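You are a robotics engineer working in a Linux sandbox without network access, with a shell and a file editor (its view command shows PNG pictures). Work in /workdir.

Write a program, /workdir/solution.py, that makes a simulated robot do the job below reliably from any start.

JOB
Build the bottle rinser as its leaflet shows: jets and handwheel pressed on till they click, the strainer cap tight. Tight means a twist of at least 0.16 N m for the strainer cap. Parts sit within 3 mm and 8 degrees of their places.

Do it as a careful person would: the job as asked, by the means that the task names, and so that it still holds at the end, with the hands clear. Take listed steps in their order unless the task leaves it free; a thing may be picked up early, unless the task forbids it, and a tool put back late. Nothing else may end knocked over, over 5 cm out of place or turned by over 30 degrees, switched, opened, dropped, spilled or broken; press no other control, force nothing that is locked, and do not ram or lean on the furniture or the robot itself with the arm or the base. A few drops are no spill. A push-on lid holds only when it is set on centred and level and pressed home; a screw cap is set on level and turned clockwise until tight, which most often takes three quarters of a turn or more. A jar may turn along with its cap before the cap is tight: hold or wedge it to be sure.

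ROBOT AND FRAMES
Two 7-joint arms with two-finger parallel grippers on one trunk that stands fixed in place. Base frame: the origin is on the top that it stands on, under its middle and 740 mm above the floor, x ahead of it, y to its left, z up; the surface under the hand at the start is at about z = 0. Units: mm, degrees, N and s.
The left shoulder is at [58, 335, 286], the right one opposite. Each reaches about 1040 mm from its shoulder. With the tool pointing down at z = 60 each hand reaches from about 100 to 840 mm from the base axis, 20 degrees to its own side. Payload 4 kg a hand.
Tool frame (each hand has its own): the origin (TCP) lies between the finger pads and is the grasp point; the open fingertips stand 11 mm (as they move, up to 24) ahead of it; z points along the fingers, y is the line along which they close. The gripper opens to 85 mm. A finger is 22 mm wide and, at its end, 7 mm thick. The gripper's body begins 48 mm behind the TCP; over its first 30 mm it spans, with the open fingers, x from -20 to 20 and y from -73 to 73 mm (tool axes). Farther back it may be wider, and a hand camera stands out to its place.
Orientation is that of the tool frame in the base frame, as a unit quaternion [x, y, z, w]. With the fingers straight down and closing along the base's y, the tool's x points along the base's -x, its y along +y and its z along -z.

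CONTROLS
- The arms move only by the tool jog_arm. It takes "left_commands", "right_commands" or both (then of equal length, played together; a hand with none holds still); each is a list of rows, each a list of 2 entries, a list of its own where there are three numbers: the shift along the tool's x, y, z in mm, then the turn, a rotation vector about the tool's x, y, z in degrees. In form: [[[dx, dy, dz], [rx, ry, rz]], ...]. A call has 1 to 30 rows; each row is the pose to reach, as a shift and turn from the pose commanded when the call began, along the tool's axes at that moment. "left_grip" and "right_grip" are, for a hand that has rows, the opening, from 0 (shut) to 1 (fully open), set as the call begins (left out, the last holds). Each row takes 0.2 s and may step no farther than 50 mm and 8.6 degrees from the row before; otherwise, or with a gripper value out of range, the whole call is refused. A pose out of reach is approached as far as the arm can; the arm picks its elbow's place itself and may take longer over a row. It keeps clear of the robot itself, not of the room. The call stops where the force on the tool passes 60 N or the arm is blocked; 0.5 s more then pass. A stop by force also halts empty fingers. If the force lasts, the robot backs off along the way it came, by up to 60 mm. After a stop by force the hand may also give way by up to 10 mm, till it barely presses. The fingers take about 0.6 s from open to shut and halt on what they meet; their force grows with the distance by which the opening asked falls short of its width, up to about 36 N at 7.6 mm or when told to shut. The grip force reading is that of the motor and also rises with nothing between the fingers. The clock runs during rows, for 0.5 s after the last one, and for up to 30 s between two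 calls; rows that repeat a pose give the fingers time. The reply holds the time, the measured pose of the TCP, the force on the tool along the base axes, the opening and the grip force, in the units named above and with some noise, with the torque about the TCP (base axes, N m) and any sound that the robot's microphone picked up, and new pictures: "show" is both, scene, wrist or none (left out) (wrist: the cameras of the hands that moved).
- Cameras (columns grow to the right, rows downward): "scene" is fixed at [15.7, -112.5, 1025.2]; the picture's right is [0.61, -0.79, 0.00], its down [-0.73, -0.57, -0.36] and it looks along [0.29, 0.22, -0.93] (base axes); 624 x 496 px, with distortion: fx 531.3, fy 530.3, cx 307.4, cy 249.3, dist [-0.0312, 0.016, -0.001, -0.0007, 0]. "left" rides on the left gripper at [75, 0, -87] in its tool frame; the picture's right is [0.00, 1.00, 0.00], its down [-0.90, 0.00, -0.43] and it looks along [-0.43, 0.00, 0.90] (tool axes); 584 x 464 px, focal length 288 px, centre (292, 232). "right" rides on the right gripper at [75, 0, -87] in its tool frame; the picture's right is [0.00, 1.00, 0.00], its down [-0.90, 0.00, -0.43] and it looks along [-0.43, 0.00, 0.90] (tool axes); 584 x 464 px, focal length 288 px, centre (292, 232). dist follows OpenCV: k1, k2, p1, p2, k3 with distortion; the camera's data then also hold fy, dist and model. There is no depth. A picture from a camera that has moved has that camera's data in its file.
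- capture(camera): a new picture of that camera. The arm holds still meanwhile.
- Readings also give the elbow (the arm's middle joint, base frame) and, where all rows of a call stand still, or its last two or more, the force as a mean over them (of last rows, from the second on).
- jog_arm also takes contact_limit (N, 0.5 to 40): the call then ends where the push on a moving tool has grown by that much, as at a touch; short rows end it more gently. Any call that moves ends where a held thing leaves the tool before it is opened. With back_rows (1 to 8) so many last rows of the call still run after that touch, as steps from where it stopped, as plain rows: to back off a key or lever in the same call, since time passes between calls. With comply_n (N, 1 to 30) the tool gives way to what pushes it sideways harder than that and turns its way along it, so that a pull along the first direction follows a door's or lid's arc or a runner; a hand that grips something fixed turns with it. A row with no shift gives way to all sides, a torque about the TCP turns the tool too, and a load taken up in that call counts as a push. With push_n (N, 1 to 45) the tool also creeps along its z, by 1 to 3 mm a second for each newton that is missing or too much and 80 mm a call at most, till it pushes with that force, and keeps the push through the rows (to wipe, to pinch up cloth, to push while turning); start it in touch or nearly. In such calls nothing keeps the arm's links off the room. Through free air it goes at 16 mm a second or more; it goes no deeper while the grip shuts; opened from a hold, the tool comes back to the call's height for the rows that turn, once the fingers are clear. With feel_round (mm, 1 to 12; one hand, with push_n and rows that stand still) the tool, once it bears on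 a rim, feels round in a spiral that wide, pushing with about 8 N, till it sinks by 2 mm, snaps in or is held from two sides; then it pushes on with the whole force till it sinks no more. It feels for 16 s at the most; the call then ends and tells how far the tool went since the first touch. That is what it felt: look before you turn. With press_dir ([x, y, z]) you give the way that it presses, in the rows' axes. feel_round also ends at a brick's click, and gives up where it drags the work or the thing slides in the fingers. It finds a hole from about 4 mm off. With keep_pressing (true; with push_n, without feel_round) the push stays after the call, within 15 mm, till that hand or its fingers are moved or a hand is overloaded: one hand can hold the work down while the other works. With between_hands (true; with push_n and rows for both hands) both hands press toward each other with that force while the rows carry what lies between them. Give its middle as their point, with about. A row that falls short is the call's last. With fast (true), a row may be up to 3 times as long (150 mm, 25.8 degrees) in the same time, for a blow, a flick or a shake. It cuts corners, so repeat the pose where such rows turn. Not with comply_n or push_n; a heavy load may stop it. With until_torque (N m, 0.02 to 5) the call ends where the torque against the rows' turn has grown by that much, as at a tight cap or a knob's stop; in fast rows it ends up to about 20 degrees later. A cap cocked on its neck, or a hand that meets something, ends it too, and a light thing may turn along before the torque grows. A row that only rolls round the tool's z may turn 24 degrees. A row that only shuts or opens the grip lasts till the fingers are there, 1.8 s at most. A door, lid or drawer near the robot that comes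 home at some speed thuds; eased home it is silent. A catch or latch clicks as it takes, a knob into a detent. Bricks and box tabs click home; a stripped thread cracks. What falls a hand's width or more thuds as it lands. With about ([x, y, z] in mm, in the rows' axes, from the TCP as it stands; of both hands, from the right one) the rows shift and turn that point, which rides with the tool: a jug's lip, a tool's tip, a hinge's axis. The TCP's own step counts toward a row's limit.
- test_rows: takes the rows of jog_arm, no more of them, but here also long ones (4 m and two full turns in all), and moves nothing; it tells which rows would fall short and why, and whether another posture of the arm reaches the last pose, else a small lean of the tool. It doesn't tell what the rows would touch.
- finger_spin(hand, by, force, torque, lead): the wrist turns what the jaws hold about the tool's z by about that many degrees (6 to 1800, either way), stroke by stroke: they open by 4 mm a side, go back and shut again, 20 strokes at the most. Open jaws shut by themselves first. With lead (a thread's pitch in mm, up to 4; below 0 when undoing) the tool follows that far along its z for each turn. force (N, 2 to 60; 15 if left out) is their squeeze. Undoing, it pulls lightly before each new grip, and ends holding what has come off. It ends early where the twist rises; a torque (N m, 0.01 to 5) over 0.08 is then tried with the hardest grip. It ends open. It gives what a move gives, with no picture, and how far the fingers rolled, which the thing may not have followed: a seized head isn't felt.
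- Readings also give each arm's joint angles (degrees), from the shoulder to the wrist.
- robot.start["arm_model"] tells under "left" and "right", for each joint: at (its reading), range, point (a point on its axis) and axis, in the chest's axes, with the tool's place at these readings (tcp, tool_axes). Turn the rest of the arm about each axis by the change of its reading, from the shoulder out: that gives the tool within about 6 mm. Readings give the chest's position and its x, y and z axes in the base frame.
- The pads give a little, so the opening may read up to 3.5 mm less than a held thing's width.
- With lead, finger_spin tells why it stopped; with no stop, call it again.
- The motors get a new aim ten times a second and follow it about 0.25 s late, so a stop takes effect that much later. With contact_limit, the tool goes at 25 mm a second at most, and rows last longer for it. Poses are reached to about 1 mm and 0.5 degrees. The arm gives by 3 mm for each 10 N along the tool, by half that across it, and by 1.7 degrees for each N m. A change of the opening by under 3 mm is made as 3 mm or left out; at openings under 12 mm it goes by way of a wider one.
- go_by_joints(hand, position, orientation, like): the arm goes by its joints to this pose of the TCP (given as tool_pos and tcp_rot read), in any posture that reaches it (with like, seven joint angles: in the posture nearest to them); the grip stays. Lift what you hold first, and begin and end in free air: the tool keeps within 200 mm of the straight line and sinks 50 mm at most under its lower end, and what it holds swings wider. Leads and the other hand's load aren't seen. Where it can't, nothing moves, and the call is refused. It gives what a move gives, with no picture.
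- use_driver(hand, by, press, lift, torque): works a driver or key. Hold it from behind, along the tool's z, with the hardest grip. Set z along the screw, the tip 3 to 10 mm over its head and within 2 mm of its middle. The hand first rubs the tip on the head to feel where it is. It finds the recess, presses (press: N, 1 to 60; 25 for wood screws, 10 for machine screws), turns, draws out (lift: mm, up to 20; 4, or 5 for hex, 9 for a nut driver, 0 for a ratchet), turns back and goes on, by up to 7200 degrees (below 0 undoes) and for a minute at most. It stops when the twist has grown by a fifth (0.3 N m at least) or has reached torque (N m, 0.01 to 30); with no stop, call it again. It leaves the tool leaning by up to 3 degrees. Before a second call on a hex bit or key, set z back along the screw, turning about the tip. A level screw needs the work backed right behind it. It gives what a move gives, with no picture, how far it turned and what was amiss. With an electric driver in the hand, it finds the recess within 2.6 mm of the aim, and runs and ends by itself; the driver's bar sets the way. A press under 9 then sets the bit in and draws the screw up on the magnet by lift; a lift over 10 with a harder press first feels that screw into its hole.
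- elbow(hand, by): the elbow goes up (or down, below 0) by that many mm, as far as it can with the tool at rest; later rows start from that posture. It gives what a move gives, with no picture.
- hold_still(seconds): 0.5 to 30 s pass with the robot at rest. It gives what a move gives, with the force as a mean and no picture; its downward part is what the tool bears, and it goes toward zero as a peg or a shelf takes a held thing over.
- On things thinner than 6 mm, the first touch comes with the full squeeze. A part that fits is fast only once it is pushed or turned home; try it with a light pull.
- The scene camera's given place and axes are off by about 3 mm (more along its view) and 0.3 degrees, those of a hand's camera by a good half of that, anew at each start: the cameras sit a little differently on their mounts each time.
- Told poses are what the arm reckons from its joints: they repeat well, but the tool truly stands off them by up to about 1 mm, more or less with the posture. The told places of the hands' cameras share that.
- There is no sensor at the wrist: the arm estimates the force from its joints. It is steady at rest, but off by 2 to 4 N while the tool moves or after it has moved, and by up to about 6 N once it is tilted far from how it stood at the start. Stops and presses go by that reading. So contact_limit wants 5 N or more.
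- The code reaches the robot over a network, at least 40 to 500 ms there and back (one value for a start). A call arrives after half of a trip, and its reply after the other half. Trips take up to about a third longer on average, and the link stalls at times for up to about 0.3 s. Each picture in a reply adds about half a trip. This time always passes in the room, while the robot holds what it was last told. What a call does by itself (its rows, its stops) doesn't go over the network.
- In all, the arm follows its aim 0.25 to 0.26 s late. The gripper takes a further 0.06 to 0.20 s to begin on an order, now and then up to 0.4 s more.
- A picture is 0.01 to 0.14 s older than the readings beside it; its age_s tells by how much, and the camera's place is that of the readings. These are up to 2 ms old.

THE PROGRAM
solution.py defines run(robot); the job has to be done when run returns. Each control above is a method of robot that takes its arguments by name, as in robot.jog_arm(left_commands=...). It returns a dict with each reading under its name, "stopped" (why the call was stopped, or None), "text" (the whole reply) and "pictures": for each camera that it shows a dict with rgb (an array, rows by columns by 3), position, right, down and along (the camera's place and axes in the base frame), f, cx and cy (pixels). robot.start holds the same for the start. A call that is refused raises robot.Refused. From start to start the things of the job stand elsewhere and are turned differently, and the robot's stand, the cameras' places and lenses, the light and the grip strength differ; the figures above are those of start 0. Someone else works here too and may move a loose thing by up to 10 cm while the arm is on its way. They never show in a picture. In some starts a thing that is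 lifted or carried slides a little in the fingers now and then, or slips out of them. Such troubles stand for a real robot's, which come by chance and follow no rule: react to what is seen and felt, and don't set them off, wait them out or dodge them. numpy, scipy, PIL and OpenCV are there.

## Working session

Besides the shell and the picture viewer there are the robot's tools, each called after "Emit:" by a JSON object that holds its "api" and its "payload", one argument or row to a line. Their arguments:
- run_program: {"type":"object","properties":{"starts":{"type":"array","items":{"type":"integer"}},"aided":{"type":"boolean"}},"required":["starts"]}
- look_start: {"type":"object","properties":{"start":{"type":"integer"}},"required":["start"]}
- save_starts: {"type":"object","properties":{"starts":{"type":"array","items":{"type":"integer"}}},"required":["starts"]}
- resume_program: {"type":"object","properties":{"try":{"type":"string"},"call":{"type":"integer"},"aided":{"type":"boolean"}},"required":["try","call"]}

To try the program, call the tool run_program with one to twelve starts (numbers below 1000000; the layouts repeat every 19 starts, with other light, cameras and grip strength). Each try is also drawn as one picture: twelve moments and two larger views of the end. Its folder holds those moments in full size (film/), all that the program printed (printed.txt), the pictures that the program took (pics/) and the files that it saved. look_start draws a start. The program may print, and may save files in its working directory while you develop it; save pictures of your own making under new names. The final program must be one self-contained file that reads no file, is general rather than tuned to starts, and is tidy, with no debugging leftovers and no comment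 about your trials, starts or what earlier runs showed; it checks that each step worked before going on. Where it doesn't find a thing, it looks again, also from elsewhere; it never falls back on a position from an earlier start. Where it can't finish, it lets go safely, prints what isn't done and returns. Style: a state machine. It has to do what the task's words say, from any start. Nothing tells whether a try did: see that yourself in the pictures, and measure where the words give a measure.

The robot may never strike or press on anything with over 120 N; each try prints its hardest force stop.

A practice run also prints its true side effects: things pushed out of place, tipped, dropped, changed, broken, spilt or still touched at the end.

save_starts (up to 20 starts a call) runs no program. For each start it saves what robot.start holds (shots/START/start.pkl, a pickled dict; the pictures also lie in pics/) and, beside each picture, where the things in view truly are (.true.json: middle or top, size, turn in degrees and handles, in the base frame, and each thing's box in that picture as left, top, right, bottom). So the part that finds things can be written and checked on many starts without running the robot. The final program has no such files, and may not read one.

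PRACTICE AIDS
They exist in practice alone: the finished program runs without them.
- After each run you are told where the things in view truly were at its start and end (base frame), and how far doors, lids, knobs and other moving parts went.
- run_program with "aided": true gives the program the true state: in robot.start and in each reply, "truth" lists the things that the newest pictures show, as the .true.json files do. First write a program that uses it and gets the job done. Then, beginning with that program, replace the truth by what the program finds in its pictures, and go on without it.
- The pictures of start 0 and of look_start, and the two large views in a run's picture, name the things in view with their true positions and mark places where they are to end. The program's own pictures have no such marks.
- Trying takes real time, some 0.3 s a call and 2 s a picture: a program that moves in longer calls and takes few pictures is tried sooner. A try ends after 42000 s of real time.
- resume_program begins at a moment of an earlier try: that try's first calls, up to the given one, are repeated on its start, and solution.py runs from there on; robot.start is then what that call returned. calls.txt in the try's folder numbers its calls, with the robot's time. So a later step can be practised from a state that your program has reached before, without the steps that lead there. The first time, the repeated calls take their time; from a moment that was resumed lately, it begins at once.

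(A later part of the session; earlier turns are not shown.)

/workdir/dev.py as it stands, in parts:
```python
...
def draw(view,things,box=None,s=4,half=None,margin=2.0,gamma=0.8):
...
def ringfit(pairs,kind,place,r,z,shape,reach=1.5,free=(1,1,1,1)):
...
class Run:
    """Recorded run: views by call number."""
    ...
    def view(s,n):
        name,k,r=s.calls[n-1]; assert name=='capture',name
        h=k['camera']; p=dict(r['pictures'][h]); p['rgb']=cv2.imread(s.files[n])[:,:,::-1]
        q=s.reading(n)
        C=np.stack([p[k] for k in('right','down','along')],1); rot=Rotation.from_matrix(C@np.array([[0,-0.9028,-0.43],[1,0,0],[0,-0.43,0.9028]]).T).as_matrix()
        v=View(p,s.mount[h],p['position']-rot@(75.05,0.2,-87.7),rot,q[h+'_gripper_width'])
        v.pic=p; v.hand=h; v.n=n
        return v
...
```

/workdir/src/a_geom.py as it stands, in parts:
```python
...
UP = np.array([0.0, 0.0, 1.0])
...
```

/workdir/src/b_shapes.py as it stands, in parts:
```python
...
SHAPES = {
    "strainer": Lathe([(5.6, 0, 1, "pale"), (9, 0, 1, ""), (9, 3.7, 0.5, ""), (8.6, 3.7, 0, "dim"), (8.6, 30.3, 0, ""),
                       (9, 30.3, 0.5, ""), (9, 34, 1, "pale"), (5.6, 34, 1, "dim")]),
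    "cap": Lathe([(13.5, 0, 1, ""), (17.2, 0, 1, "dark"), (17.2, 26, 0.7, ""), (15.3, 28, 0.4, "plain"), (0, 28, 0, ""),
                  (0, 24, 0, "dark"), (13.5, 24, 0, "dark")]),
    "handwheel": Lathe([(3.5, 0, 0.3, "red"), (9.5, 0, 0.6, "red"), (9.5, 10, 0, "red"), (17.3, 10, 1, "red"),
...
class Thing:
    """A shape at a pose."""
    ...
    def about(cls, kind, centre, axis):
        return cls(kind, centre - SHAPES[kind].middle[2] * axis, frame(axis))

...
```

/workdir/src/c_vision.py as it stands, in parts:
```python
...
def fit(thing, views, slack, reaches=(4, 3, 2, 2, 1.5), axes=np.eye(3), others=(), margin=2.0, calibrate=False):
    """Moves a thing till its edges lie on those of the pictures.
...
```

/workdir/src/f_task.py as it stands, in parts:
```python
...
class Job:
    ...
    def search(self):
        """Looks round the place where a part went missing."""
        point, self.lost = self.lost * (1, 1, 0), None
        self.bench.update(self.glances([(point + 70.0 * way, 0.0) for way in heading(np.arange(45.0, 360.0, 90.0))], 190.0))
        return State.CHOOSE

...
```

View /workdir/tmp/g1.png

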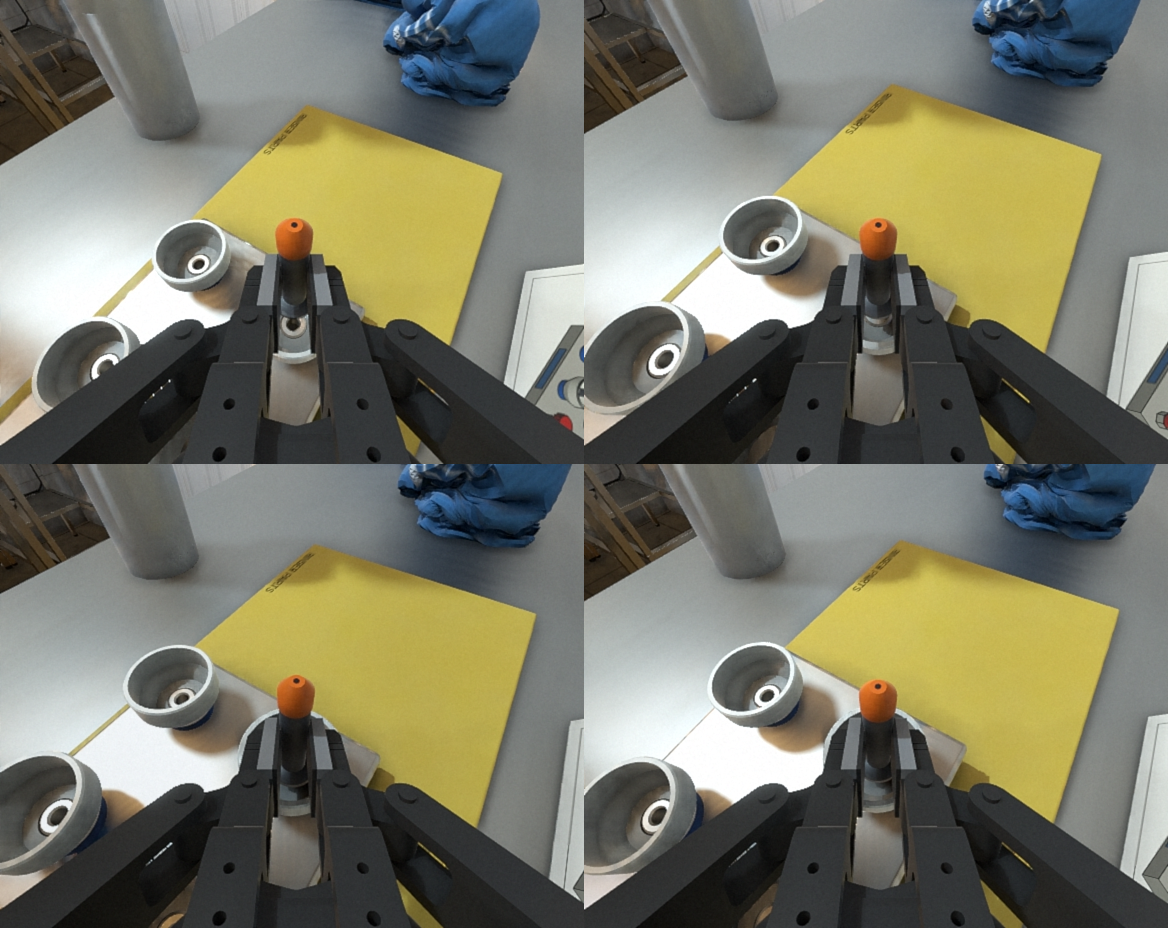

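```bash
cd /workdir; n=$(grep -m1 "PICK.*cone" runs/012_start2/log.txt | awk '{print $1}'); B=1 W=150 ./lg 012_start2 $n 1300 | grep -v "held.*score 0.[6-9].*0.[01]s\|calibrated\|INSERT\|EXAMINE"
```

```text
417 PICK left cone [ 43.1 -15.2]
417 part [472.7 309.9 26.5] 0.92 err [0.7 0.9 0.5] tilt 0/0 setbacks 0 | grasp ('0.6', True, 70.0, 'lean 0', '[-0. -0. 34.3]') 0.9s
428 held [ 0.5 0.1 34.2] pitch -1.0 d [ 0.1 -0.1 -0. ] 0.2 score 0.50 err [ 0.1 0.6 -0. ] tilt 0/1 0.5s
430 held [ 0.7 0.1 34.1] pitch -1.7 d [ 0.2 0. -0. ] 0.7 score 0.54 err [ 0.3 0.9 -0.1] tilt 1/1 0.0s
439 seated [-1. 0.9 0.7] tilt 1.7 score 0.56 err [0.4 0.6 0.5] tilt 2/0 0.1s
443 PICK left cone [-43.1 -15.2]
443 part [430.9 173.5 26. ] 0.81 err [0.9 0.5 0. ] tilt 0/0 setbacks 0 | grasp ('0.6', True, 70.0, 'lean 0', '[ 0. -0. 34.3]') 0.8s
455 held [ 0.2 -0.1 35.1] pitch -0.6 d [ 0.1 -0. -0. ] 0.7 score 0.49 err [ 0.6 0.4 -0.1] tilt 1/1 0.4s
457 held [ 0.3 -0.1 35. ] pitch -0.6 d [ 0.1 0. -0. ] 0.0 score 0.53 err [-0.1 0.7 0.4] tilt 0/0 0.3s
459 jog l {cl6} [284.1, -16.3, 81.9] F [0.8, -1.3, 0.5] w 50.9 ['row 6: touch
460 held [ 0.3 -0.1 35. ] pitch -0.7 d [ 0. 0. -0.] 0.2 score 0.55 err [0. 1. 0.1] tilt 0/0 0.0s
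466 seated [-0.1 0.4 1.1] tilt 0.6 score 0.61 err [-0.1 0.9 -0. ] tilt 1/0 0.1s
470 PICK left cone [43.1 71. ]
470 part [345.5 173.7 25.9] 0.87 err [ 0.5 0.7 -0.1] tilt 0/0 setbacks 0 | grasp ('0.5', True, 70.0, 'lean 0', '[-0. 0. 30.8]') 0.2s
479 held [-0.5 0. 31.3] pitch 0.1 d [-0.1 0. -0. ] 0.3 score 0.51 err [ 0.4 0.8 -0.3] tilt 0/0 0.4s
481 held [-0.4 0. 31.2] pitch -0.0 d [ 0.1 -0. -0. ] 0.2 score 0.38 err [0.1 0.1 0. ] tilt 0/1 0.3s
483 held [-0.4 -0.1 31.2] pitch -0.1 d [ 0.1 -0.2 -0. ] 0.2 score 0.31 err [ 0.5 0.8 -0.2] tilt 0/1 0.3s
486 held [-0.5 -0.1 31.2] pitch 0.0 d [-0.1 0.1 -0. ] 0.1 score 0.35 err [0.4 0.8 0.2] tilt 0/1 0.3s
492 seated [ 0.5 -0.9 -0.2] tilt 0.5 score 0.45 err [0.5 0.6 0.3] tilt 1/0 0.1s
496 PICK left cone [-43.1 71. ]
496 part [278.4 299.7 25.9] 0.95 err [ 0.4 0.7 -0.1] tilt 0/0 setbacks 0 | grasp ('1.2', True, 70.0, 'lean 19', '[-6.8 0. 33.1]') 2.1s
507 held [-6.8 -0.2 33.6] pitch 19.4 d [-0.1 -0. -0.1] 0.3 score 0.64 err [-0. 0.3 0.5] tilt 0/1 0.3s
518 seated [ 0.2 0.4 -0.1] tilt 1.4 score 0.81 err [-0.1 1.3 0.2] tilt 1/0 0.1s
523 PICK right jet [43.1 71. ]
523 part [ 361.6 -310.5 24. ] 0.70 err [-0.4 -0.5 2. ] tilt 94/95 setbacks 0 | grasp ('16.5', True, 31.6, 'lean 10', '[-65.5 0. 22.1]') 3.6s
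532 held [-64.1 -0.3 23.3] pitch 89.0 d [ 0.8 -0.3 0.6] 1.0 score 0.00 err [-0.3 -1.1 2.4] tilt 93/94 0.4s
532 !! TROUBLE the jet isn't in the fingers
533 SEARCH right jet [43.1 71. ]
541 update {'jet': 1} 0.3s ('jet', [507, -191, 13], 0.67) ('jet', [378, -358, 17], 0.57) ('jet', [507, -105, 12], 0.54)
542 go_ r [424.6, -352.7, 181.6] F [3.7, -1.3, 0.2] w 0.0 ['heard: thud', 'stopped: LEFT
542 !! TROUBLE stopped: LEFT
547 update {'jet': 1} 0.2s
547 PICK right jet [43.1 71. ]
547 part [ 508.1 -191.6 11.8] 0.65 err [ 0.1 -0.6 1.8] tilt 95/95 setbacks 0 | grasp ('10.3', True, 18.6, 'lean 24', '[-44.3 -0. 36. ]') 7.8s
564 jog r {cl6} [378.9, 55.8, 106.8] F [0.4, 0.3, 4.6] w 12.7 ['row 4: touch
565 jog r {'push_n': 18, 'feel_round': 3} [380.3, 50.5, 98.3] F [1.6, 0.4, 2.7] w 12.7 ['went: [1.1, -5.1, -8.2]', 'row 8: sank
573 jog r {cl6} [379.5, 53.9, 105.1] F [-0.2, 0.1, 3.4] w 12.7 ['row 4: touch
574 jog r {'push_n': 18, 'feel_round': 3} [375.7, 57.4, 100.2] F [0.9, 1.0, 2.6] w 12.7 ['went: [-3.5, 3.5, -5.1]', 'row 8: sank
582 jog r {cl6} [379.1, 55.3, 105.2] F [1.4, 0.7, 2.0] w 12.7 ['row 4: touch
583 jog r {'push_n': 18, 'feel_round': 3} [378.8, 58.2, 100.5] F [5.1, 2.6, 7.5] w 12.7 ['went: [-0.5, 3.2, -4.5]']
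585 held [-43. -0.1 26.3] pitch 86.1 d [ -4.9 -0. -12.9] 19.9 score 0.70 err [-2.9 4.1 -1.4] tilt 19/33 0.4s
586 SET_DOWN right jet [43.1 71. ]
592 jog r {cl6} [358.1, -181.6, 47.5] F [0.9, -0.1, 2.0] w 12.7 ['row 5: touch
599 update {'jet': 1} 1.1s
599 PICK right jet [43.1 71. ]
599 part [ 507.9 -105. 11.6] 0.63 err [-0.1 -1. 1.6] tilt 95/95 setbacks 0 | grasp ('9.7', True, 18.6, 'lean 26', '[-44.3 0. 38.7]') 6.7s
616 jog r {cl6} [379.3, 53.7, 107.1] F [2.0, 0.0, 3.3] w 12.7 ['row 4: touch
617 jog r {'push_n': 18, 'feel_round': 3} [380.2, 50.7, 96.6] F [1.0, 1.4, 3.5] w 12.7 ['went: [0.6, -2.9, -10.3]', 'row 8: sank
618 jog r {'push_n': 30} [380.5, 51.2, 92.4] F [-0.4, -4.2, 29.7] w 12.7 ['heard: snap']
625 seated [-0. 0.1 -0.7] tilt 1.0 score 0.74 err [-0.5 -1.1 0.8] tilt 1/1 0.1s
629 update {'jet': 1} 0.5s
629 PICK right jet [-43.1 71. ]
629 part [ 354. -190.1 23.3] 0.72 err [ 0. -1.1 1.3] tilt 94/95 setbacks 1 | grasp ('5.6', True, 31.6, 'lean 24', '[-51.9 0. 38.8]') 5.6s
647 jog r {cl6} [288.8, 51.4, 112.9] F [1.3, 1.1, 4.2] w 13.7 ['row 5: touch
648 jog r {'push_n': 18, 'feel_round': 3} [289.6, 48.7, 106.3] F [0.3, 0.7, 3.7] w 13.7 ['went: [0.7, -2.4, -6.1]', 'row 8: sank
658 seated [-1. -0.4 4.7] tilt 2.2 score 0.44 err [1.1 0.1 2.3] tilt 2/4 0.1s
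658 SECURE right jet [-43.1 71. ]
663 jog r {cl6} [283.0, 70.4, 148.1] F [2.4, 1.3, 1.2] w 0.0 ['row 6: touch
665 jog r {'push_n': 38} [286.3, 75.9, 145.1] F [2.4, -0.5, 3.8] w 5.5 ['heard: snap', 'row 3: the force on the tool passed its limit at 60 N (the rea
671 seated [-0.1 -0.3 -0.7] tilt 0.7 score 0.75 err [ 0.3 -1.4 -0.1] tilt 1/1 0.1s
675 update {'jet': 1} 0.1s
675 PICK right jet [ 43.1 -15.2]
675 part [ 377.6 -358.7 18. ] 0.70 err [ 0.6 -0.7 2. ] tilt 106/106 setbacks 1 | grasp ('4.8', True, 31.6, 'lean 46', '[-45. 0. 45.5]') 2.2s
688 held [-40.1 0. 50.4] pitch 54.7 d [ 3.3 -0.2 4.7] 4.5 score 0.73 err [ 0.2 -1.8 3.3] tilt 5/4 0.3s
692 jog r {cl6} [375.7, -33.1, 115.7] F [0.8, 1.4, 2.2] w 12.7 ['row 4: touch
693 jog r {'push_n': 18, 'feel_round': 3} [377.3, -34.4, 107.8] F [-0.2, 1.7, 2.5] w 12.7 ['went: [1.4, -1.1, -7.3]', 'row 8: sank
694 jog r {'push_n': 30} [377.0, -33.5, 102.4] F [0.5, 0.3, 29.0] w 12.7 ['heard: snap']
701 seated [-0. -0.2 2.4] tilt 1.5 score 0.83 err [-0.3 -0.4 2.6] tilt 1/2 0.1s
701 SECURE right jet [ 43.1 -15.2]
715 seated [ 0.2 -0.1 1.2] tilt 1.1 score 0.67 err [-0.3 -0.4 1.4] tilt 1/2 0.1s
715 SURVEY right jet [ 43.1 -15.2]
743 update {} 17.3s ('jet', [473, -441, 9], 0.36)
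747 PICK right jet [-43.1 -15.2]
747 part [ 472.8 -440.7 11.6] 0.64 err [-0.2 0.3 1.6] tilt 95/95 setbacks 0 | grasp ('4.6', True, 31.6, 'lean 34', '[-45. -0. 47.]') 4.1s
757 held [-44.2 0.1 47.6] pitch 58.8 d [1. 0.1 0.6] 1.4 score 0.55 err [ 2. -0.9 1.1] tilt 93/95 0.0s
764 jog r {cl6} [289.7, -33.9, 113.8] F [2.2, 1.0, 2.2] w 12.7 ['row 5: touch
765 jog r {'push_n': 18, 'feel_round': 3} [292.2, -34.7, 104.4] F [-0.6, 3.7, 10.5] w 12.7 ['went: [2.5, -0.8, -7.7]']
766 jog r {'push_n': 30} [291.4, -34.2, 102.0] F [-0.5, -0.3, 28.9] w 12.7 ['heard: snap']
773 seated [-0.1 -0.2 1.1] tilt 0.1 score 0.82 err [ 0.1 -0.6 2.4] tilt 0/0 0.1s
773 FINISH right jet [-43.1 -15.2]
```

```bash
cd /workdir
cat > tmp/s2.py <<'EOF'
from dev import *
def events(run,pat):
    return [(int(l.split()[0]),l) for l in open(f'runs/{run}/log.txt') if re.search(pat,l)]
pairs=[];ims=[]
for run in ('012_start1','012_start7','012_start16','012_start2'):
    R=Run(run)
    ev=events(run,'PICK.*seal')[:4]
    for n,l in ev:
        line=[x for m,x in events(run,' part ') if m==n][0]
        if 'tilt 0/0' not in line: continue
        c=np.array(re.search(r'part \[(.*?)\]',line)[1].split(),float)
        ns=[k for k in R.files if k<=n][-2:]
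        vs=[R.view(k) for k in ns]
        t=fit(Thing.about('seal',c,UP),vs,(2,2,1,.01,.01,.01))
        pairs+=[(v,t) for v in vs]
        if len(ims)<6: ims.append(draw(vs[0],[t],s=7,half=34,gamma=0.6))
cv2.imwrite('tmp/g1.png',np.vstack([np.hstack(ims[:3]),np.hstack(ims[3:6])]))
S=SHAPES['seal']; print(len(pairs))
Z=np.zeros(3)
for r,z in ((17.05,9),(16.7,0),(9,9),(9,0)):
    print(r,z,ringfit(pairs,'seal',Z,r,z,S,2.0,(0,0,1,1)))
EOF
python3 - < tmp/s2.py
```

```text
24
17.05 9 ([0.0, 0.0, 8.39, 17.31], 1728, 0.99, 0.31)
16.7 0 ([0.0, 0.0, 1.31, 16.8], 601, 0.99, 0.26)
9 9 ([0.0, 0.0, 7.17, 8.69], 960, 0.98, 0.33)
9 0 ([0.0, 0.0, 3.05, 9.29], 521, 0.99, 0.42)
```

View /workdir/tmp/g1.png

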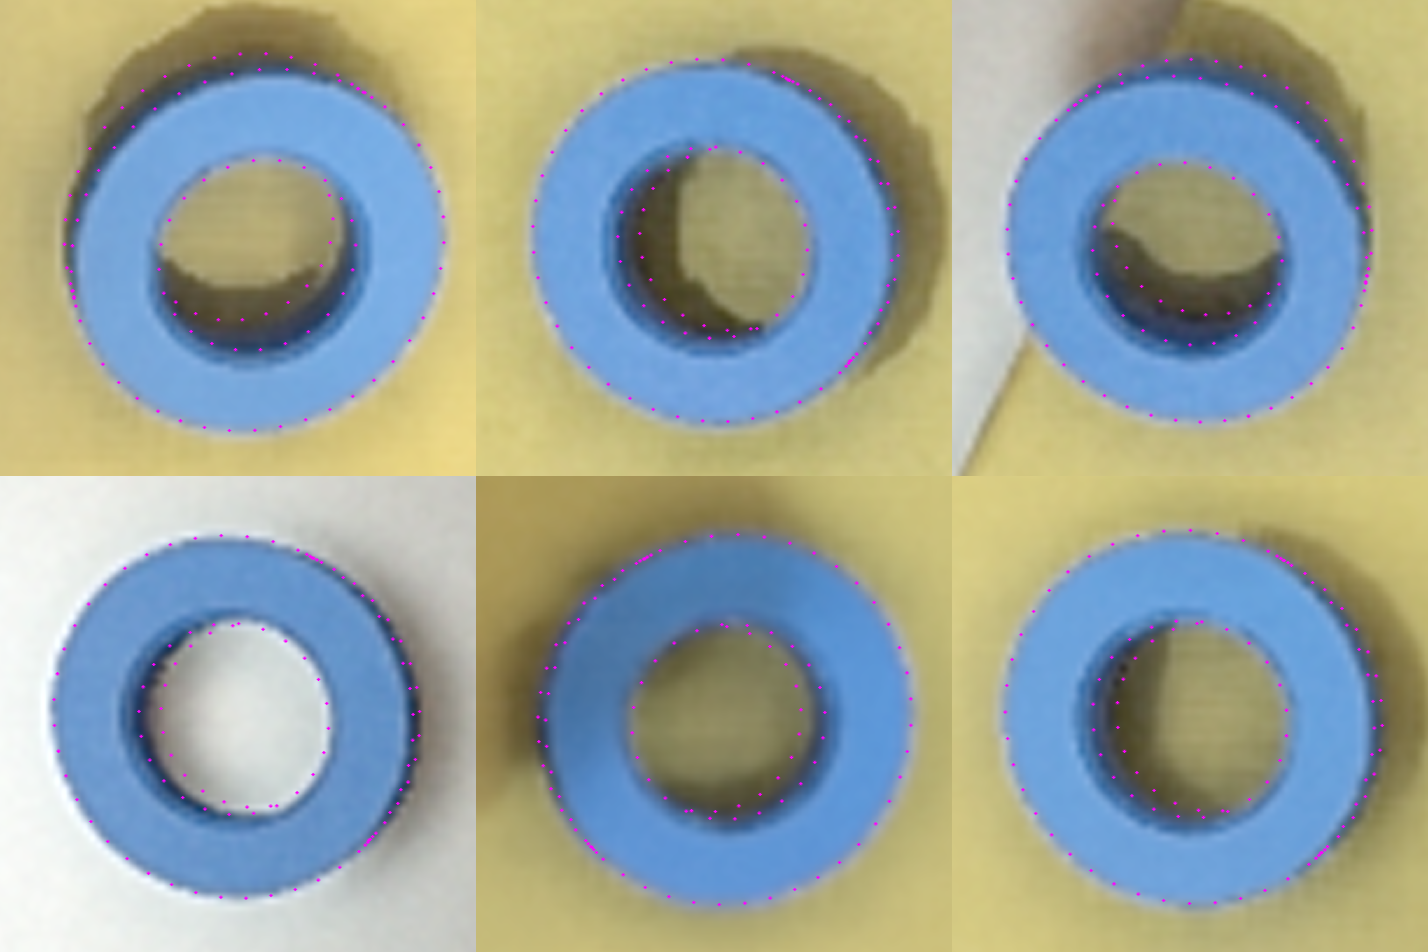

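```bash
cd /workdir && ls && wc -l src/*.py && cat src/f_task.py
```

```text
__pycache__
dev.py
devwrap.py
lg
lib0.py
mk
pics
runs
shots
solution.py
src
start0
tmp
tools.py
  154 src/a_geom.py
  227 src/b_shapes.py
  179 src/c_vision.py
  485 src/d_world.py
  273 src/e_plan.py
  541 src/f_task.py
 1859 total


# ---------------------------------------------------------------- moving

class Arm:
    """One arm with its gripper and its camera."""

    STILL = [[0.0, 0.0, 0.0], [0.0, 0.0, 0.0]]

    def __init__(self, robot, name):
        self.robot, self.name, self.side = robot, name, SIDE[name]
        self.chain = Chain(robot.start["arm_model"][name], np.array(robot.start["chest position"], float))
        self.rest = np.array([330.0, 430.0 * self.side, 300.0])
        self.mount, self.calibrated = np.zeros(6), False
        self.camera_poses, self.bias = [], np.zeros(3)
        # Postures to which no way was found.
        self.shunned = []
        self.read(robot.start)

    def read(self, reply):
        self.pos = reply[f"{self.name}_tool_pos"] + self.bias
        self.rot = Rotation.from_quat(reply[f"{self.name}_tcp_rot"]).as_matrix()
        self.q = np.array(reply[f"{self.name}_joint angles"], float)
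        self.width = reply[f"{self.name}_gripper_width"]
        return reply

    def column(self):
        return np.linspace((*self.chain.shoulder[:2], 40, 55), (*self.chain.shoulder[:2], 340, 55), 7)

    def look(self, other):
        """Takes a picture. The tool's pose is then reckoned from the camera's, so that the two agree exactly."""
        picture = self.robot.capture(camera=self.name)["pictures"][self.name]
        axes = np.stack([picture[key] for key in ("right", "down", "along")], 1)
        told = self.pos - self.bias
        self.camera_poses.append(self.rot.T @ np.column_stack([axes, picture["position"] - told]))
        camera = np.mean(self.camera_poses, 0)
        rot = Rotation.from_matrix(axes @ camera[:, :3].T).as_matrix()
        self.pos = picture["position"] - rot @ camera[:, 3]
        self.bias = self.pos - told
        body = np.concatenate([BOOM, self.column(), other.column(), other.chain.balls(other.q)[0]])
        return View(picture, self.mount, self.pos, rot, self.width, body)

    def jog(self, rows, **options):
        return self.read(self.robot.jog_arm(**{f"{self.name}_commands": rows}, **options))

    def glide(self, pos, rot=None, stride=12.0, **options):
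        """Goes straight to a pose, by at most stride a row; tells whether nothing stopped it."""
        shift = (pos - self.pos) @ self.rot
        twist = np.zeros(3) if rot is None else np.degrees(Rotation.from_matrix(self.rot.T @ rot).as_rotvec())
        count = min(30, int(max(np.linalg.norm(shift) / stride, np.linalg.norm(twist) / 4)) + 1)
        shares = np.arange(1, count + 1) / count
        return not self.jog([[(share * shift).tolist(), (share * twist).tolist()] for share in shares], **options)["stopped"]

    def swing(self, pos, rot, q):
        self.bias = np.zeros(3)
        reply = self.read(self.robot.go_by_joints(hand=self.name, position=pos.tolist(), like=q.tolist(),
                                                  orientation=Rotation.from_matrix(rot).as_quat().tolist()))
        if reply["stopped"]:
            raise Trouble(reply["stopped"])

    def grip(self, opening):
        self.jog([self.STILL], **{f"{self.name}_grip": float(np.clip(opening / 85.0, 0, 1))})

    def push(self, force, **options):
        """Presses straight down; tells whether something clicked."""
        reply = self.jog([self.STILL] * 8, push_n=force, press_dir=(-UP @ self.rot).tolist(), **options)
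        return re.search(r"heard:.*(snap|click)", reply["text"]) is not None

    def screw(self):
        """Turns a cap clockwise; tells whether it came tight."""
        reply = self.read(self.robot.finger_spin(hand=self.name, by=900, force=15, torque=0.26, lead=2.5))
        return "rose to the torque asked for" in reply["text"]


# ---------------------------------------------------------------- the job

LEAFLET = ([("strainer", HOUSING_PLACE), ("cap", HOUSING_PLACE), ("handwheel", STEM_PLACE)]
           + [(kind, place) for kind in ("seal", "cone", "jet") for place in BOSS_PLACES])
CLICKING = ("handwheel", "jet")
REVERSIBLE = ("seal", "strainer")
STATIONS = ((390, 470), (230, 370), (390, 260), (200, 170), (390, 60), (220, 0))
# The opening of the fingers, and the forces in turn, with which a part is pressed home.
PRESSES = {"strainer": (0.0, (8,)), "handwheel": (0.0, (30, 38, 45)), "seal": (23.0, (32,)), "cone": (41.0, (8,)),
           "jet": (0.0, (30, 38, 45))}

State = enum.Enum("State", "SURVEY CHOOSE SEARCH INSPECT PICK CARRY INSERT SET_DOWN EXAMINE SECURE RECOVER FINISH DONE")


class Step:
    """One part to be fitted at one place of the base."""

    def __init__(self, kind, place):
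        self.kind, self.place, self.spec = kind, place[:2], SPECS[kind]
        self.tries = self.presses = self.searches = 0
        self.fastened = self.done = False

    def seat(self, base, level):
        return Thing(self.kind, base.at((*self.place, level)), np.eye(3))

    def miss(self, base, part):
        """How far a part's foot is off this seat's axis, and its level over the plate."""
        local = (part.pos - base.pos) @ base.rot
        return np.linalg.norm(local[:2] - self.place), local[2]


class Job:
    """The state machine. Each state's method does its work and returns the next state."""

    def __init__(self, robot):
        self.robot = robot
        self.arms = {name: Arm(robot, name) for name in HANDS}
        self.arm = self.arms["left"]
        self.bench = Bench([arm.chain.shoulder for arm in self.arms.values()])
        self.steps = [Step(kind, place) for kind, place in LEAFLET]
        self.step = self.part = self.held = self.lost = self.base = None
        self.surveys = self.troubles = self.snags = 0

    def run(self):
        state = State.SURVEY
        while state is not State.DONE:
            try:
                state = getattr(self, state.name.lower())()
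            except (Trouble, self.robot.Refused) as trouble:
                print(f"{state.name.lower()}: {trouble}")
                self.troubles += 1
                state = State.DONE if state is State.FINISH else State.RECOVER if self.troubles < 60 else State.FINISH
        missing = [step.kind for step in self.steps if not step.done]
        print("not fitted: " + ", ".join(missing) if missing else "the rinser is built")

    # ------------------------------------------------------------ shared moves

    @property
    def other(self):
        return self.arms["left" if self.arm.name == "right" else "right"]

    def planner(self, without=None, firm=None):
        return Planner(self.arm, self.other, self.bench.terrain(without), self.bench.unseen, firm)

    def body(self):
        """Points (tool frame) on the hand and on what it holds."""
        width = int(self.arm.width)
        load = [self.held.at(self.held.shape.skin[::9])] if self.held else []
        return np.concatenate([*gripper(width, width), *load])

    def look(self):
        return self.arm.look(self.other)

    def travel(self, pos, rot, q):
        planner, banned = self.planner(), []
        while q is not None and len(banned) < 5:
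            route = planner.route(self.body(), q, banned)
            if route is None:
                break
            places, _, axes = self.arm.chain.forward(route)
            places[-1, 7], axes[-1] = pos, rot
            for leg in range(1, len(route)):
                try:
                    self.arm.swing(places[leg, 7], axes[leg], route[leg])
                except self.robot.Refused:
                    banned.append(route[leg - 1:leg + 1])
                    break
            else:
                return
        self.arm.shunned += [] if q is None else [q]
        raise Trouble("no free way to the pose")

    def hover(self, pos, rot, q, least, way=UP):
        """Travels to where the hand stands clear over a pose."""
        planner = self.planner()
        above = pos + way * planner.lift(self.body(), pos, rot, least, way)
        self.travel(above, rot, planner.shifted(q, above, rot))

    def rise(self, least=20.0):
        """Draws the hand up, clear of everything; tells whether nothing stopped it."""
        arm = self.arm
        way = UP if self.held else way_in(arm.rot)
        return arm.glide(arm.pos + way * self.planner().lift(self.body(), arm.pos, arm.rot, least, way), stride=8.0)

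    def park(self):
        arm = self.arm
        if np.linalg.norm(arm.pos - arm.rest) > 10:
            rot = tool_axes(90.0 * arm.side)
            self.travel(arm.rest, rot, self.planner().posture(arm.rest, rot)[0])

    def use(self, name):
        """Takes one arm into use, with the other out of its way."""
        self.arm = self.arms[name]
        self.arm = self.other
        self.park()
        self.arm = self.other

    def glances(self, aims, depth, hint=None):
        """Pictures of points (each with its offset from the picture's middle), as far as they can be had."""
        views = []
        for point, side in aims:
            pose = self.planner().vantage(point, depth, side, self.arm.rot if hint is None else hint)
            if pose:
                self.travel(pose.pos, pose.rot, pose.q)
                views.append(self.look())
        return views

    def close_look(self, point):
        """Two near pictures of a point, from either side."""
        side = np.copysign(40.0, (point - self.arm.pos) @ self.arm.rot[:, 1])
        for depth in (95.0, 150.0):
            views = self.glances([(point, side), (point, -side)], depth)
            if len(views) == 2:
                return views
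        raise Trouble("no place to look from")

    def assembly(self):
        """The shape of the base as far as it is built."""
        return base_shape([(SHAPES[step.kind], np.append(step.place, step.spec.home)) for step in self.steps
                           if step.done and step.kind not in ("strainer", "jet")])

    def calibrate(self):
        """Corrects the place of the hand's camera by pictures of the base, and returns them."""
        arm, views = self.arm, []
        for yaw, pitch in ((0, 0), (90, 0), (150, -20), (30, -30), (-70, 0)):
            rot = tool_axes(yaw * arm.side, pitch)
            pos = self.base.pos - rot @ (30.0, 0.0, 120.0)
            pose = self.planner().choose(pos[None], rot[None], np.zeros(1), gripper(85, 85))
            if pose:
                self.travel(pose.pos, pose.rot, pose.q)
                views.append(self.look())
        self.base = fit(self.base, views, (20, 20, 3, 0.05, 0.05, 5), (6, 6, 4, 4, 3, 3, 2, 2, 2, 2), calibrate=True)
        arm.calibrated = True
        return views

    def locate_base(self, views, others):
        """Measures the base anew; tells whether it still stands where it stood."""
        base = Thing("base", self.base.pos, self.base.rot, self.assembly())
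        others = [*others, *(part for part in self.bench.fitted.values() if part.kind == "jet")]
        base = fit(base, views, (3, 3, 1.5, 0.15, 0.15, 1), (5, 4, 3, 2, 2, 1.5), others=others)
        base.score = np.mean([agreement(base, view, others)[0] for view in views])
        if base.score < 0.2 or np.linalg.norm(base.pos - self.bench.base.pos) > 6:
            return False
        self.base = base
        return True

    def check_hold(self, give=0.0):
        """Measures how the held part sits in the fingers, and returns the picture."""
        view = self.look()
        held = held_pose(self.held, view, [self.bench.terrain()], give)
        if not self.gripping() or held.score < 0.5 * FOUND[held.kind]:
            self.held, self.lost = None, self.arm.pos * (1, 1, 0)
            raise Trouble(f"the {held.kind} isn't in the fingers")
        self.held = held
        return view

    def gripping(self):
        spec = SPECS[self.held.kind]
        return self.held.kind == "seal" or self.arm.width > spec.shut + 1.5

    def load(self):
        """The held part, in the base frame."""
        return self.held.moved(self.arm.pos, self.arm.rot)

    def bring(self, goal, **options):
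        """Moves the held part straight to a goal, turning it as little as can be."""
        rot = align(self.load().axis, goal.axis) @ self.arm.rot
        return self.arm.glide(goal.pos - rot @ self.held.pos, rot, **options)

    def release(self):
        """Opens the fingers, and returns the part as it was left."""
        part, self.held = self.load(), None
        self.arm.grip(max(self.arm.width, SPECS[part.kind].width) + RELEASE)
        return part

    def resting_places(self, kind, axes):
        """Goals on free spots for a part with one of the axes, which are given with their costs."""
        skin = SHAPES[kind].skin - SHAPES[kind].middle
        return [(Thing.about(kind, spot + (lift - (skin @ frame(axis)[2]).min()) * UP, axis), cost + 0.4 * lift)
                for spot in self.bench.free_spots(self.arm.pos, self.arm.side) for axis, cost in axes for lift in (0.5, 8)]

    def restaging(self, kind):
        """Goals from which a part can be taken anew: standing if it can stand, or else lying."""
        lying = [(unit(way - 0.085 * UP * (kind == "jet")), 5.0) for way in heading(np.arange(0.0, 360.0, 60.0))]
        return self.resting_places(kind, lying + [(UP, 0.0)] * (kind != "jet"))

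    def plan_grasp(self):
        part, step = self.part, self.step
        random = np.random.default_rng(part.setbacks)
        firm = Terrain(self.bench.fixed, self.bench.fitted.values()) if part.setbacks >= 4 else None
        planner = self.planner(part, firm)
        ends = [part, part.flipped()] if part.kind in REVERSIBLE and part.axis[2] < 0.7 else [part]

        def best(goals, direct):
            grasps = [planner.grasp(end, goals, direct, lambda: random.uniform(0, min(part.setbacks, 3))) for end in ends]
            return min(filter(None, grasps), key=lambda grasp: grasp.cost, default=None)

        direct = best([(step.seat(self.base, step.spec.entered), 0.0)], True)
        if direct and (direct.cost < 9 or part.setbacks):
            return direct
        restaged = best(self.restaging(part.kind), False)
        return restaged if not direct or restaged and restaged.cost + 4 < direct.cost else direct

    # ------------------------------------------------------------ states

    def survey(self):
        """Looks over the whole bench with both hands' cameras."""
        if self.surveys == 6:
            return State.FINISH
        shift = min(self.surveys, 1) * 55.0 * heading(137.5 * self.surveys)
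        self.surveys += 1
        views = []
        for name in HANDS:
            self.use(name)
            side = self.arm.side
            self.arm.grip(85.0)
            views += self.glances([((x, side * y, 0.0) + shift, 0.0) for x, y in STATIONS], 215.0, tool_axes(90.0 * side))
        furniture = find_furniture(views, self.assembly())
        if not furniture:
            return State.SURVEY
        self.bench.furnish(*furniture)
        self.base = self.bench.base
        for name in reversed(HANDS):
            if not self.arms[name].calibrated:
                self.use(name)
                views += self.calibrate()
        for view in views:
            view.refresh()
        self.bench.furnish(furniture[0], self.base, *furniture[2:])
        self.bench.fitted = {step: step.seat(self.base, step.spec.home) for step in self.bench.fitted}
        self.bench.update(views)
        self.lost = None
        return State.CHOOSE

    def choose(self):
        """Picks the next step of the leaflet, a part for it and the arm to do it."""
        waiting = [step for step in self.steps if not step.done]
        if not waiting or waiting[0].tries >= 25:
            return State.FINISH
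        if self.lost is not None:
            return State.SEARCH
        if self.step in waiting and self.step in self.bench.fitted:
            return State.EXAMINE
        kind = waiting[0].kind
        parts = [part for part in self.bench.loose if part.kind == kind]
        if not parts:
            return State.SURVEY
        waiting[0].tries += 1
        self.part = min(parts, key=lambda part: (part.setbacks, part.score < SURE[kind], -part.centre[2]))
        swap = self.part.setbacks % 3 == 2 and abs(self.part.centre[1]) < 260
        self.use("left" if (self.part.centre[1] > 0) != swap else "right")
        self.step = max((step for step in waiting if step.kind == kind),
                        key=lambda step: np.linalg.norm(step.seat(self.base, 0).pos - self.arm.chain.shoulder))
        return State.INSPECT

    def search(self):
        """Looks round the place where a part went missing."""
        point, self.lost = self.lost * (1, 1, 0), None
        self.bench.update(self.glances([(point + 70.0 * way, 0.0) for way in heading(np.arange(45.0, 360.0, 90.0))], 190.0))
        return State.CHOOSE

    def inspect(self):
        """Measures the chosen part and its neighbours from near."""
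        part = self.part
        part.setbacks += 1
        views = self.close_look(part.centre)
        self.bench.refit_edges(views)
        self.bench.update(views, part.centre)
        part.setbacks -= 1
        if part in self.bench.loose:
            return State.PICK
        if self.bench.lacking(part.kind):
            self.lost = part.centre
        return State.CHOOSE

    def pick(self):
        arm, part, spec = self.arm, self.part, self.step.spec
        grasp = self.plan_grasp()
        part.setbacks += 1
        if not grasp:
            raise Trouble(f"no grasp for the {part.kind}")
        arm.grip(grasp.opening)
        self.hover(grasp.pos, grasp.rot, grasp.q, 30.0, way_in(grasp.rot))
        view, others = self.look(), neighbours(part, self.bench.parts(part))
        again = fit(part, [view], (2, 2, 0.2, 1, 1, 1), others=others)
        score, share = agreement(again, view, others)
        shift = again.centre - part.centre
        if share > 0.3 and (score < 0.6 * FOUND[part.kind] or np.linalg.norm(shift) > 3.5):
            raise Trouble(f"the {part.kind} isn't where it was")
        goal = grasp.pos + 0.7 * shift * (share > 0.3)
        if not arm.glide(goal + 8.0 * way_in(grasp.rot), grasp.rot, stride=5.0, contact_limit=9):
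            raise Trouble("the fingers met something")
        if not arm.glide(goal, grasp.rot, stride=2.0, contact_limit=7) and np.linalg.norm(arm.pos - goal) > 2.5:
            raise Trouble("the fingers met something")
        arm.grip(spec.shut)
        held = grasp.part.shifted(goal - grasp.pos).seen_from(arm.pos, arm.rot)
        self.held = Thing.about(part.kind, held.centre * (1, 0, 1), unit(held.axis * (1, 0, 1)))
        if not self.gripping() or arm.width > spec.width + 3.5:
            self.release()
            raise Trouble(f"the fingers didn't close on the {part.kind} alone")
        if not arm.glide(arm.pos + 12.0 * (part.axis if part.axis[2] > 0.97 else UP), stride=4.0, contact_limit=20):
            self.release()
            raise Trouble(f"the {part.kind} didn't come along")
        self.bench.loose.remove(part)
        self.snags = 0
        self.rise()
        self.check_hold()
        return State.CARRY if grasp.direct else State.SET_DOWN

    def carry(self):
        """Takes the held part over its seat."""
        step = self.step
        place = self.planner().placing(self.held, [(step.seat(self.base, step.spec.entered), 0.0)])
        if not place:
            return State.SET_DOWN
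        self.hover(place.pos, place.rot, place.q, step.spec.mouth - step.spec.entered + 36.0)
        return State.INSERT

    def insert(self):
        """Lines the held part up with its seat, sets it on and lets go."""
        arm, step, spec = self.arm, self.step, self.step.spec
        for _ in range(3):
            view = self.check_hold()
            if not self.locate_base([view], [self.load()]):
                self.lost = self.base.pos
                self.bench.base = None
                return State.SET_DOWN
            if angle(self.load().axis, UP) > 10:
                step.tries += 1
                return State.CARRY if step.tries < 20 else State.SET_DOWN
            clear = 37.0 if step.kind == "cap" else spec.mouth
            self.bring(step.seat(self.base, clear + 12.0), stride=5.0, contact_limit=9)
            self.check_hold()
            self.bring(step.seat(self.base, clear + 4.0), stride=3.0, contact_limit=7)
            self.bring(step.seat(self.base, spec.entered - 1.0), stride=1.6, contact_limit=6)
            clicked = False
            if step.kind in CLICKING:
                clicked = arm.push(18, feel_round=3) or arm.push(30)
            elif step.kind != "seal" and step.miss(self.base, self.load())[1] > spec.entered + 1.5:
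                arm.push(9, feel_round=3)
            if not clicked:
                self.check_hold(1.5 * (step.kind in CLICKING))
            offset, level = step.miss(self.base, self.load())
            if clicked or offset < 2.5 and (level < (spec.mouth + spec.entered) / 2 or step.kind == "seal"):
                step.fastened, step.presses = clicked, 0
                self.bench.fitted[step] = step.seat(self.base, level)
                self.release()
                self.rise()
                return State.EXAMINE
            self.rise(36.0)
        return State.SET_DOWN

    def set_down(self):
        """Puts the held part on a free spot, to be taken anew."""
        goals = self.restaging(self.held.kind) + self.resting_places(self.held.kind, [(self.load().axis, 12.0)])
        place = self.planner().placing(self.held, goals)
        if not place:
            raise Trouble("no place to put the part down")
        self.hover(place.pos, place.rot, place.q, 20.0)
        self.check_hold()
        self.arm.glide(place.pos + 8.0 * UP, stride=5.0, contact_limit=8)
        self.arm.glide(place.pos - 4.0 * UP, stride=2.0, contact_limit=6)
        self.put_back(self.release())
        self.rise()
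        return State.CHOOSE

    def put_back(self, part):
        part.score, part.setbacks = SURE[part.kind], self.part.setbacks
        self.bench.loose.append(part)

    def examine(self):
        """Sees how the part sits on its seat."""
        step, spec, bench = self.step, self.step.spec, self.bench
        left = bench.fitted[step]
        views = self.close_look(left.centre)
        if not self.locate_base(views, [left]):
            return State.SURVEY
        del bench.fitted[step]
        part = seated_pose(step.seat(self.base, spec.home), spec.mouth - spec.home, views, [bench.terrain()])
        offset, level = step.miss(self.base, part)
        seen = part.score > 0.6 * FOUND[step.kind]
        home = level < spec.home + 1.8
        leeway = 1.3 if step.kind == "seal" and level > spec.mouth - 4 else 2.5
        if not seen:
            self.lost = left.centre
            return State.CHOOSE
        if not step.fastened and (offset > leeway or angle(part.axis, UP) > 7 or step.presses >= 3 and not home):
            self.put_back(part)
            return State.CHOOSE
        bench.fitted[step] = step.seat(self.base, max(level, spec.home))
        needs_fastening = step.kind in (*CLICKING, "cap") and not step.fastened and step.presses < 2
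        if (needs_fastening or not home) and step.presses < 3:
            return State.SECURE
        step.done, self.arm.shunned = True, []
        return State.CHOOSE

    def secure(self):
        """Screws the cap tight, or presses another part home with the fingertips."""
        arm, step, spec = self.arm, self.step, self.step.spec
        part = self.bench.fitted[step]
        step.presses += 1
        planner = self.planner(part)
        if step.kind == "cap":
            opening = spec.width + 12.0
            pose = planner.upright(part.at((0, 0, 11)), spec.width, opening)
        else:
            opening = PRESSES[step.kind][0]
            pose = planner.upright(step.seat(self.base, spec.home).at((0, 0, part.shape.height)), opening, opening)
        if not pose:
            raise Trouble(f"no way to get at the {step.kind}")
        arm.grip(opening)
        self.hover(pose.pos, pose.rot, pose.q, 36.0)
        self.locate_base([self.look()], [part])
        goal = np.append(step.seat(self.base, 0.0).pos[:2], pose.pos[2])
        above = step.miss(self.base, part)[1] - spec.home
        arm.glide(goal + (above + 6.0) * UP, pose.rot, stride=5.0, contact_limit=9)
        if step.kind == "cap":
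            if arm.glide(goal, pose.rot, stride=3.0, contact_limit=7):
                step.fastened = any(arm.screw() for _ in range(3))
        else:
            arm.glide(goal - UP, pose.rot, stride=2.0, contact_limit=6)
            step.fastened |= any(arm.push(force) for force in PRESSES[step.kind][1]) and step.kind in CLICKING
        self.rise()
        return State.EXAMINE

    def recover(self):
        """Gets the hand clear after a trouble, and takes stock of what it holds."""
        self.rise()
        if self.held:
            self.check_hold()
            self.snags += 1
            return State.CARRY if self.snags < 3 and self.bench.base else State.SET_DOWN
        return State.CHOOSE if self.bench.base else State.SURVEY

    def finish(self):
        """Lets go of whatever is held, and takes both arms out of the way."""
        if self.held:
            self.arm.glide(self.arm.pos * (1, 1, 0), stride=4.0, contact_limit=6)
            self.release()
            self.rise()
        self.park()
        self.use(self.arm.name)
        return State.DONE


def run(robot):
    Job(robot).run()
```

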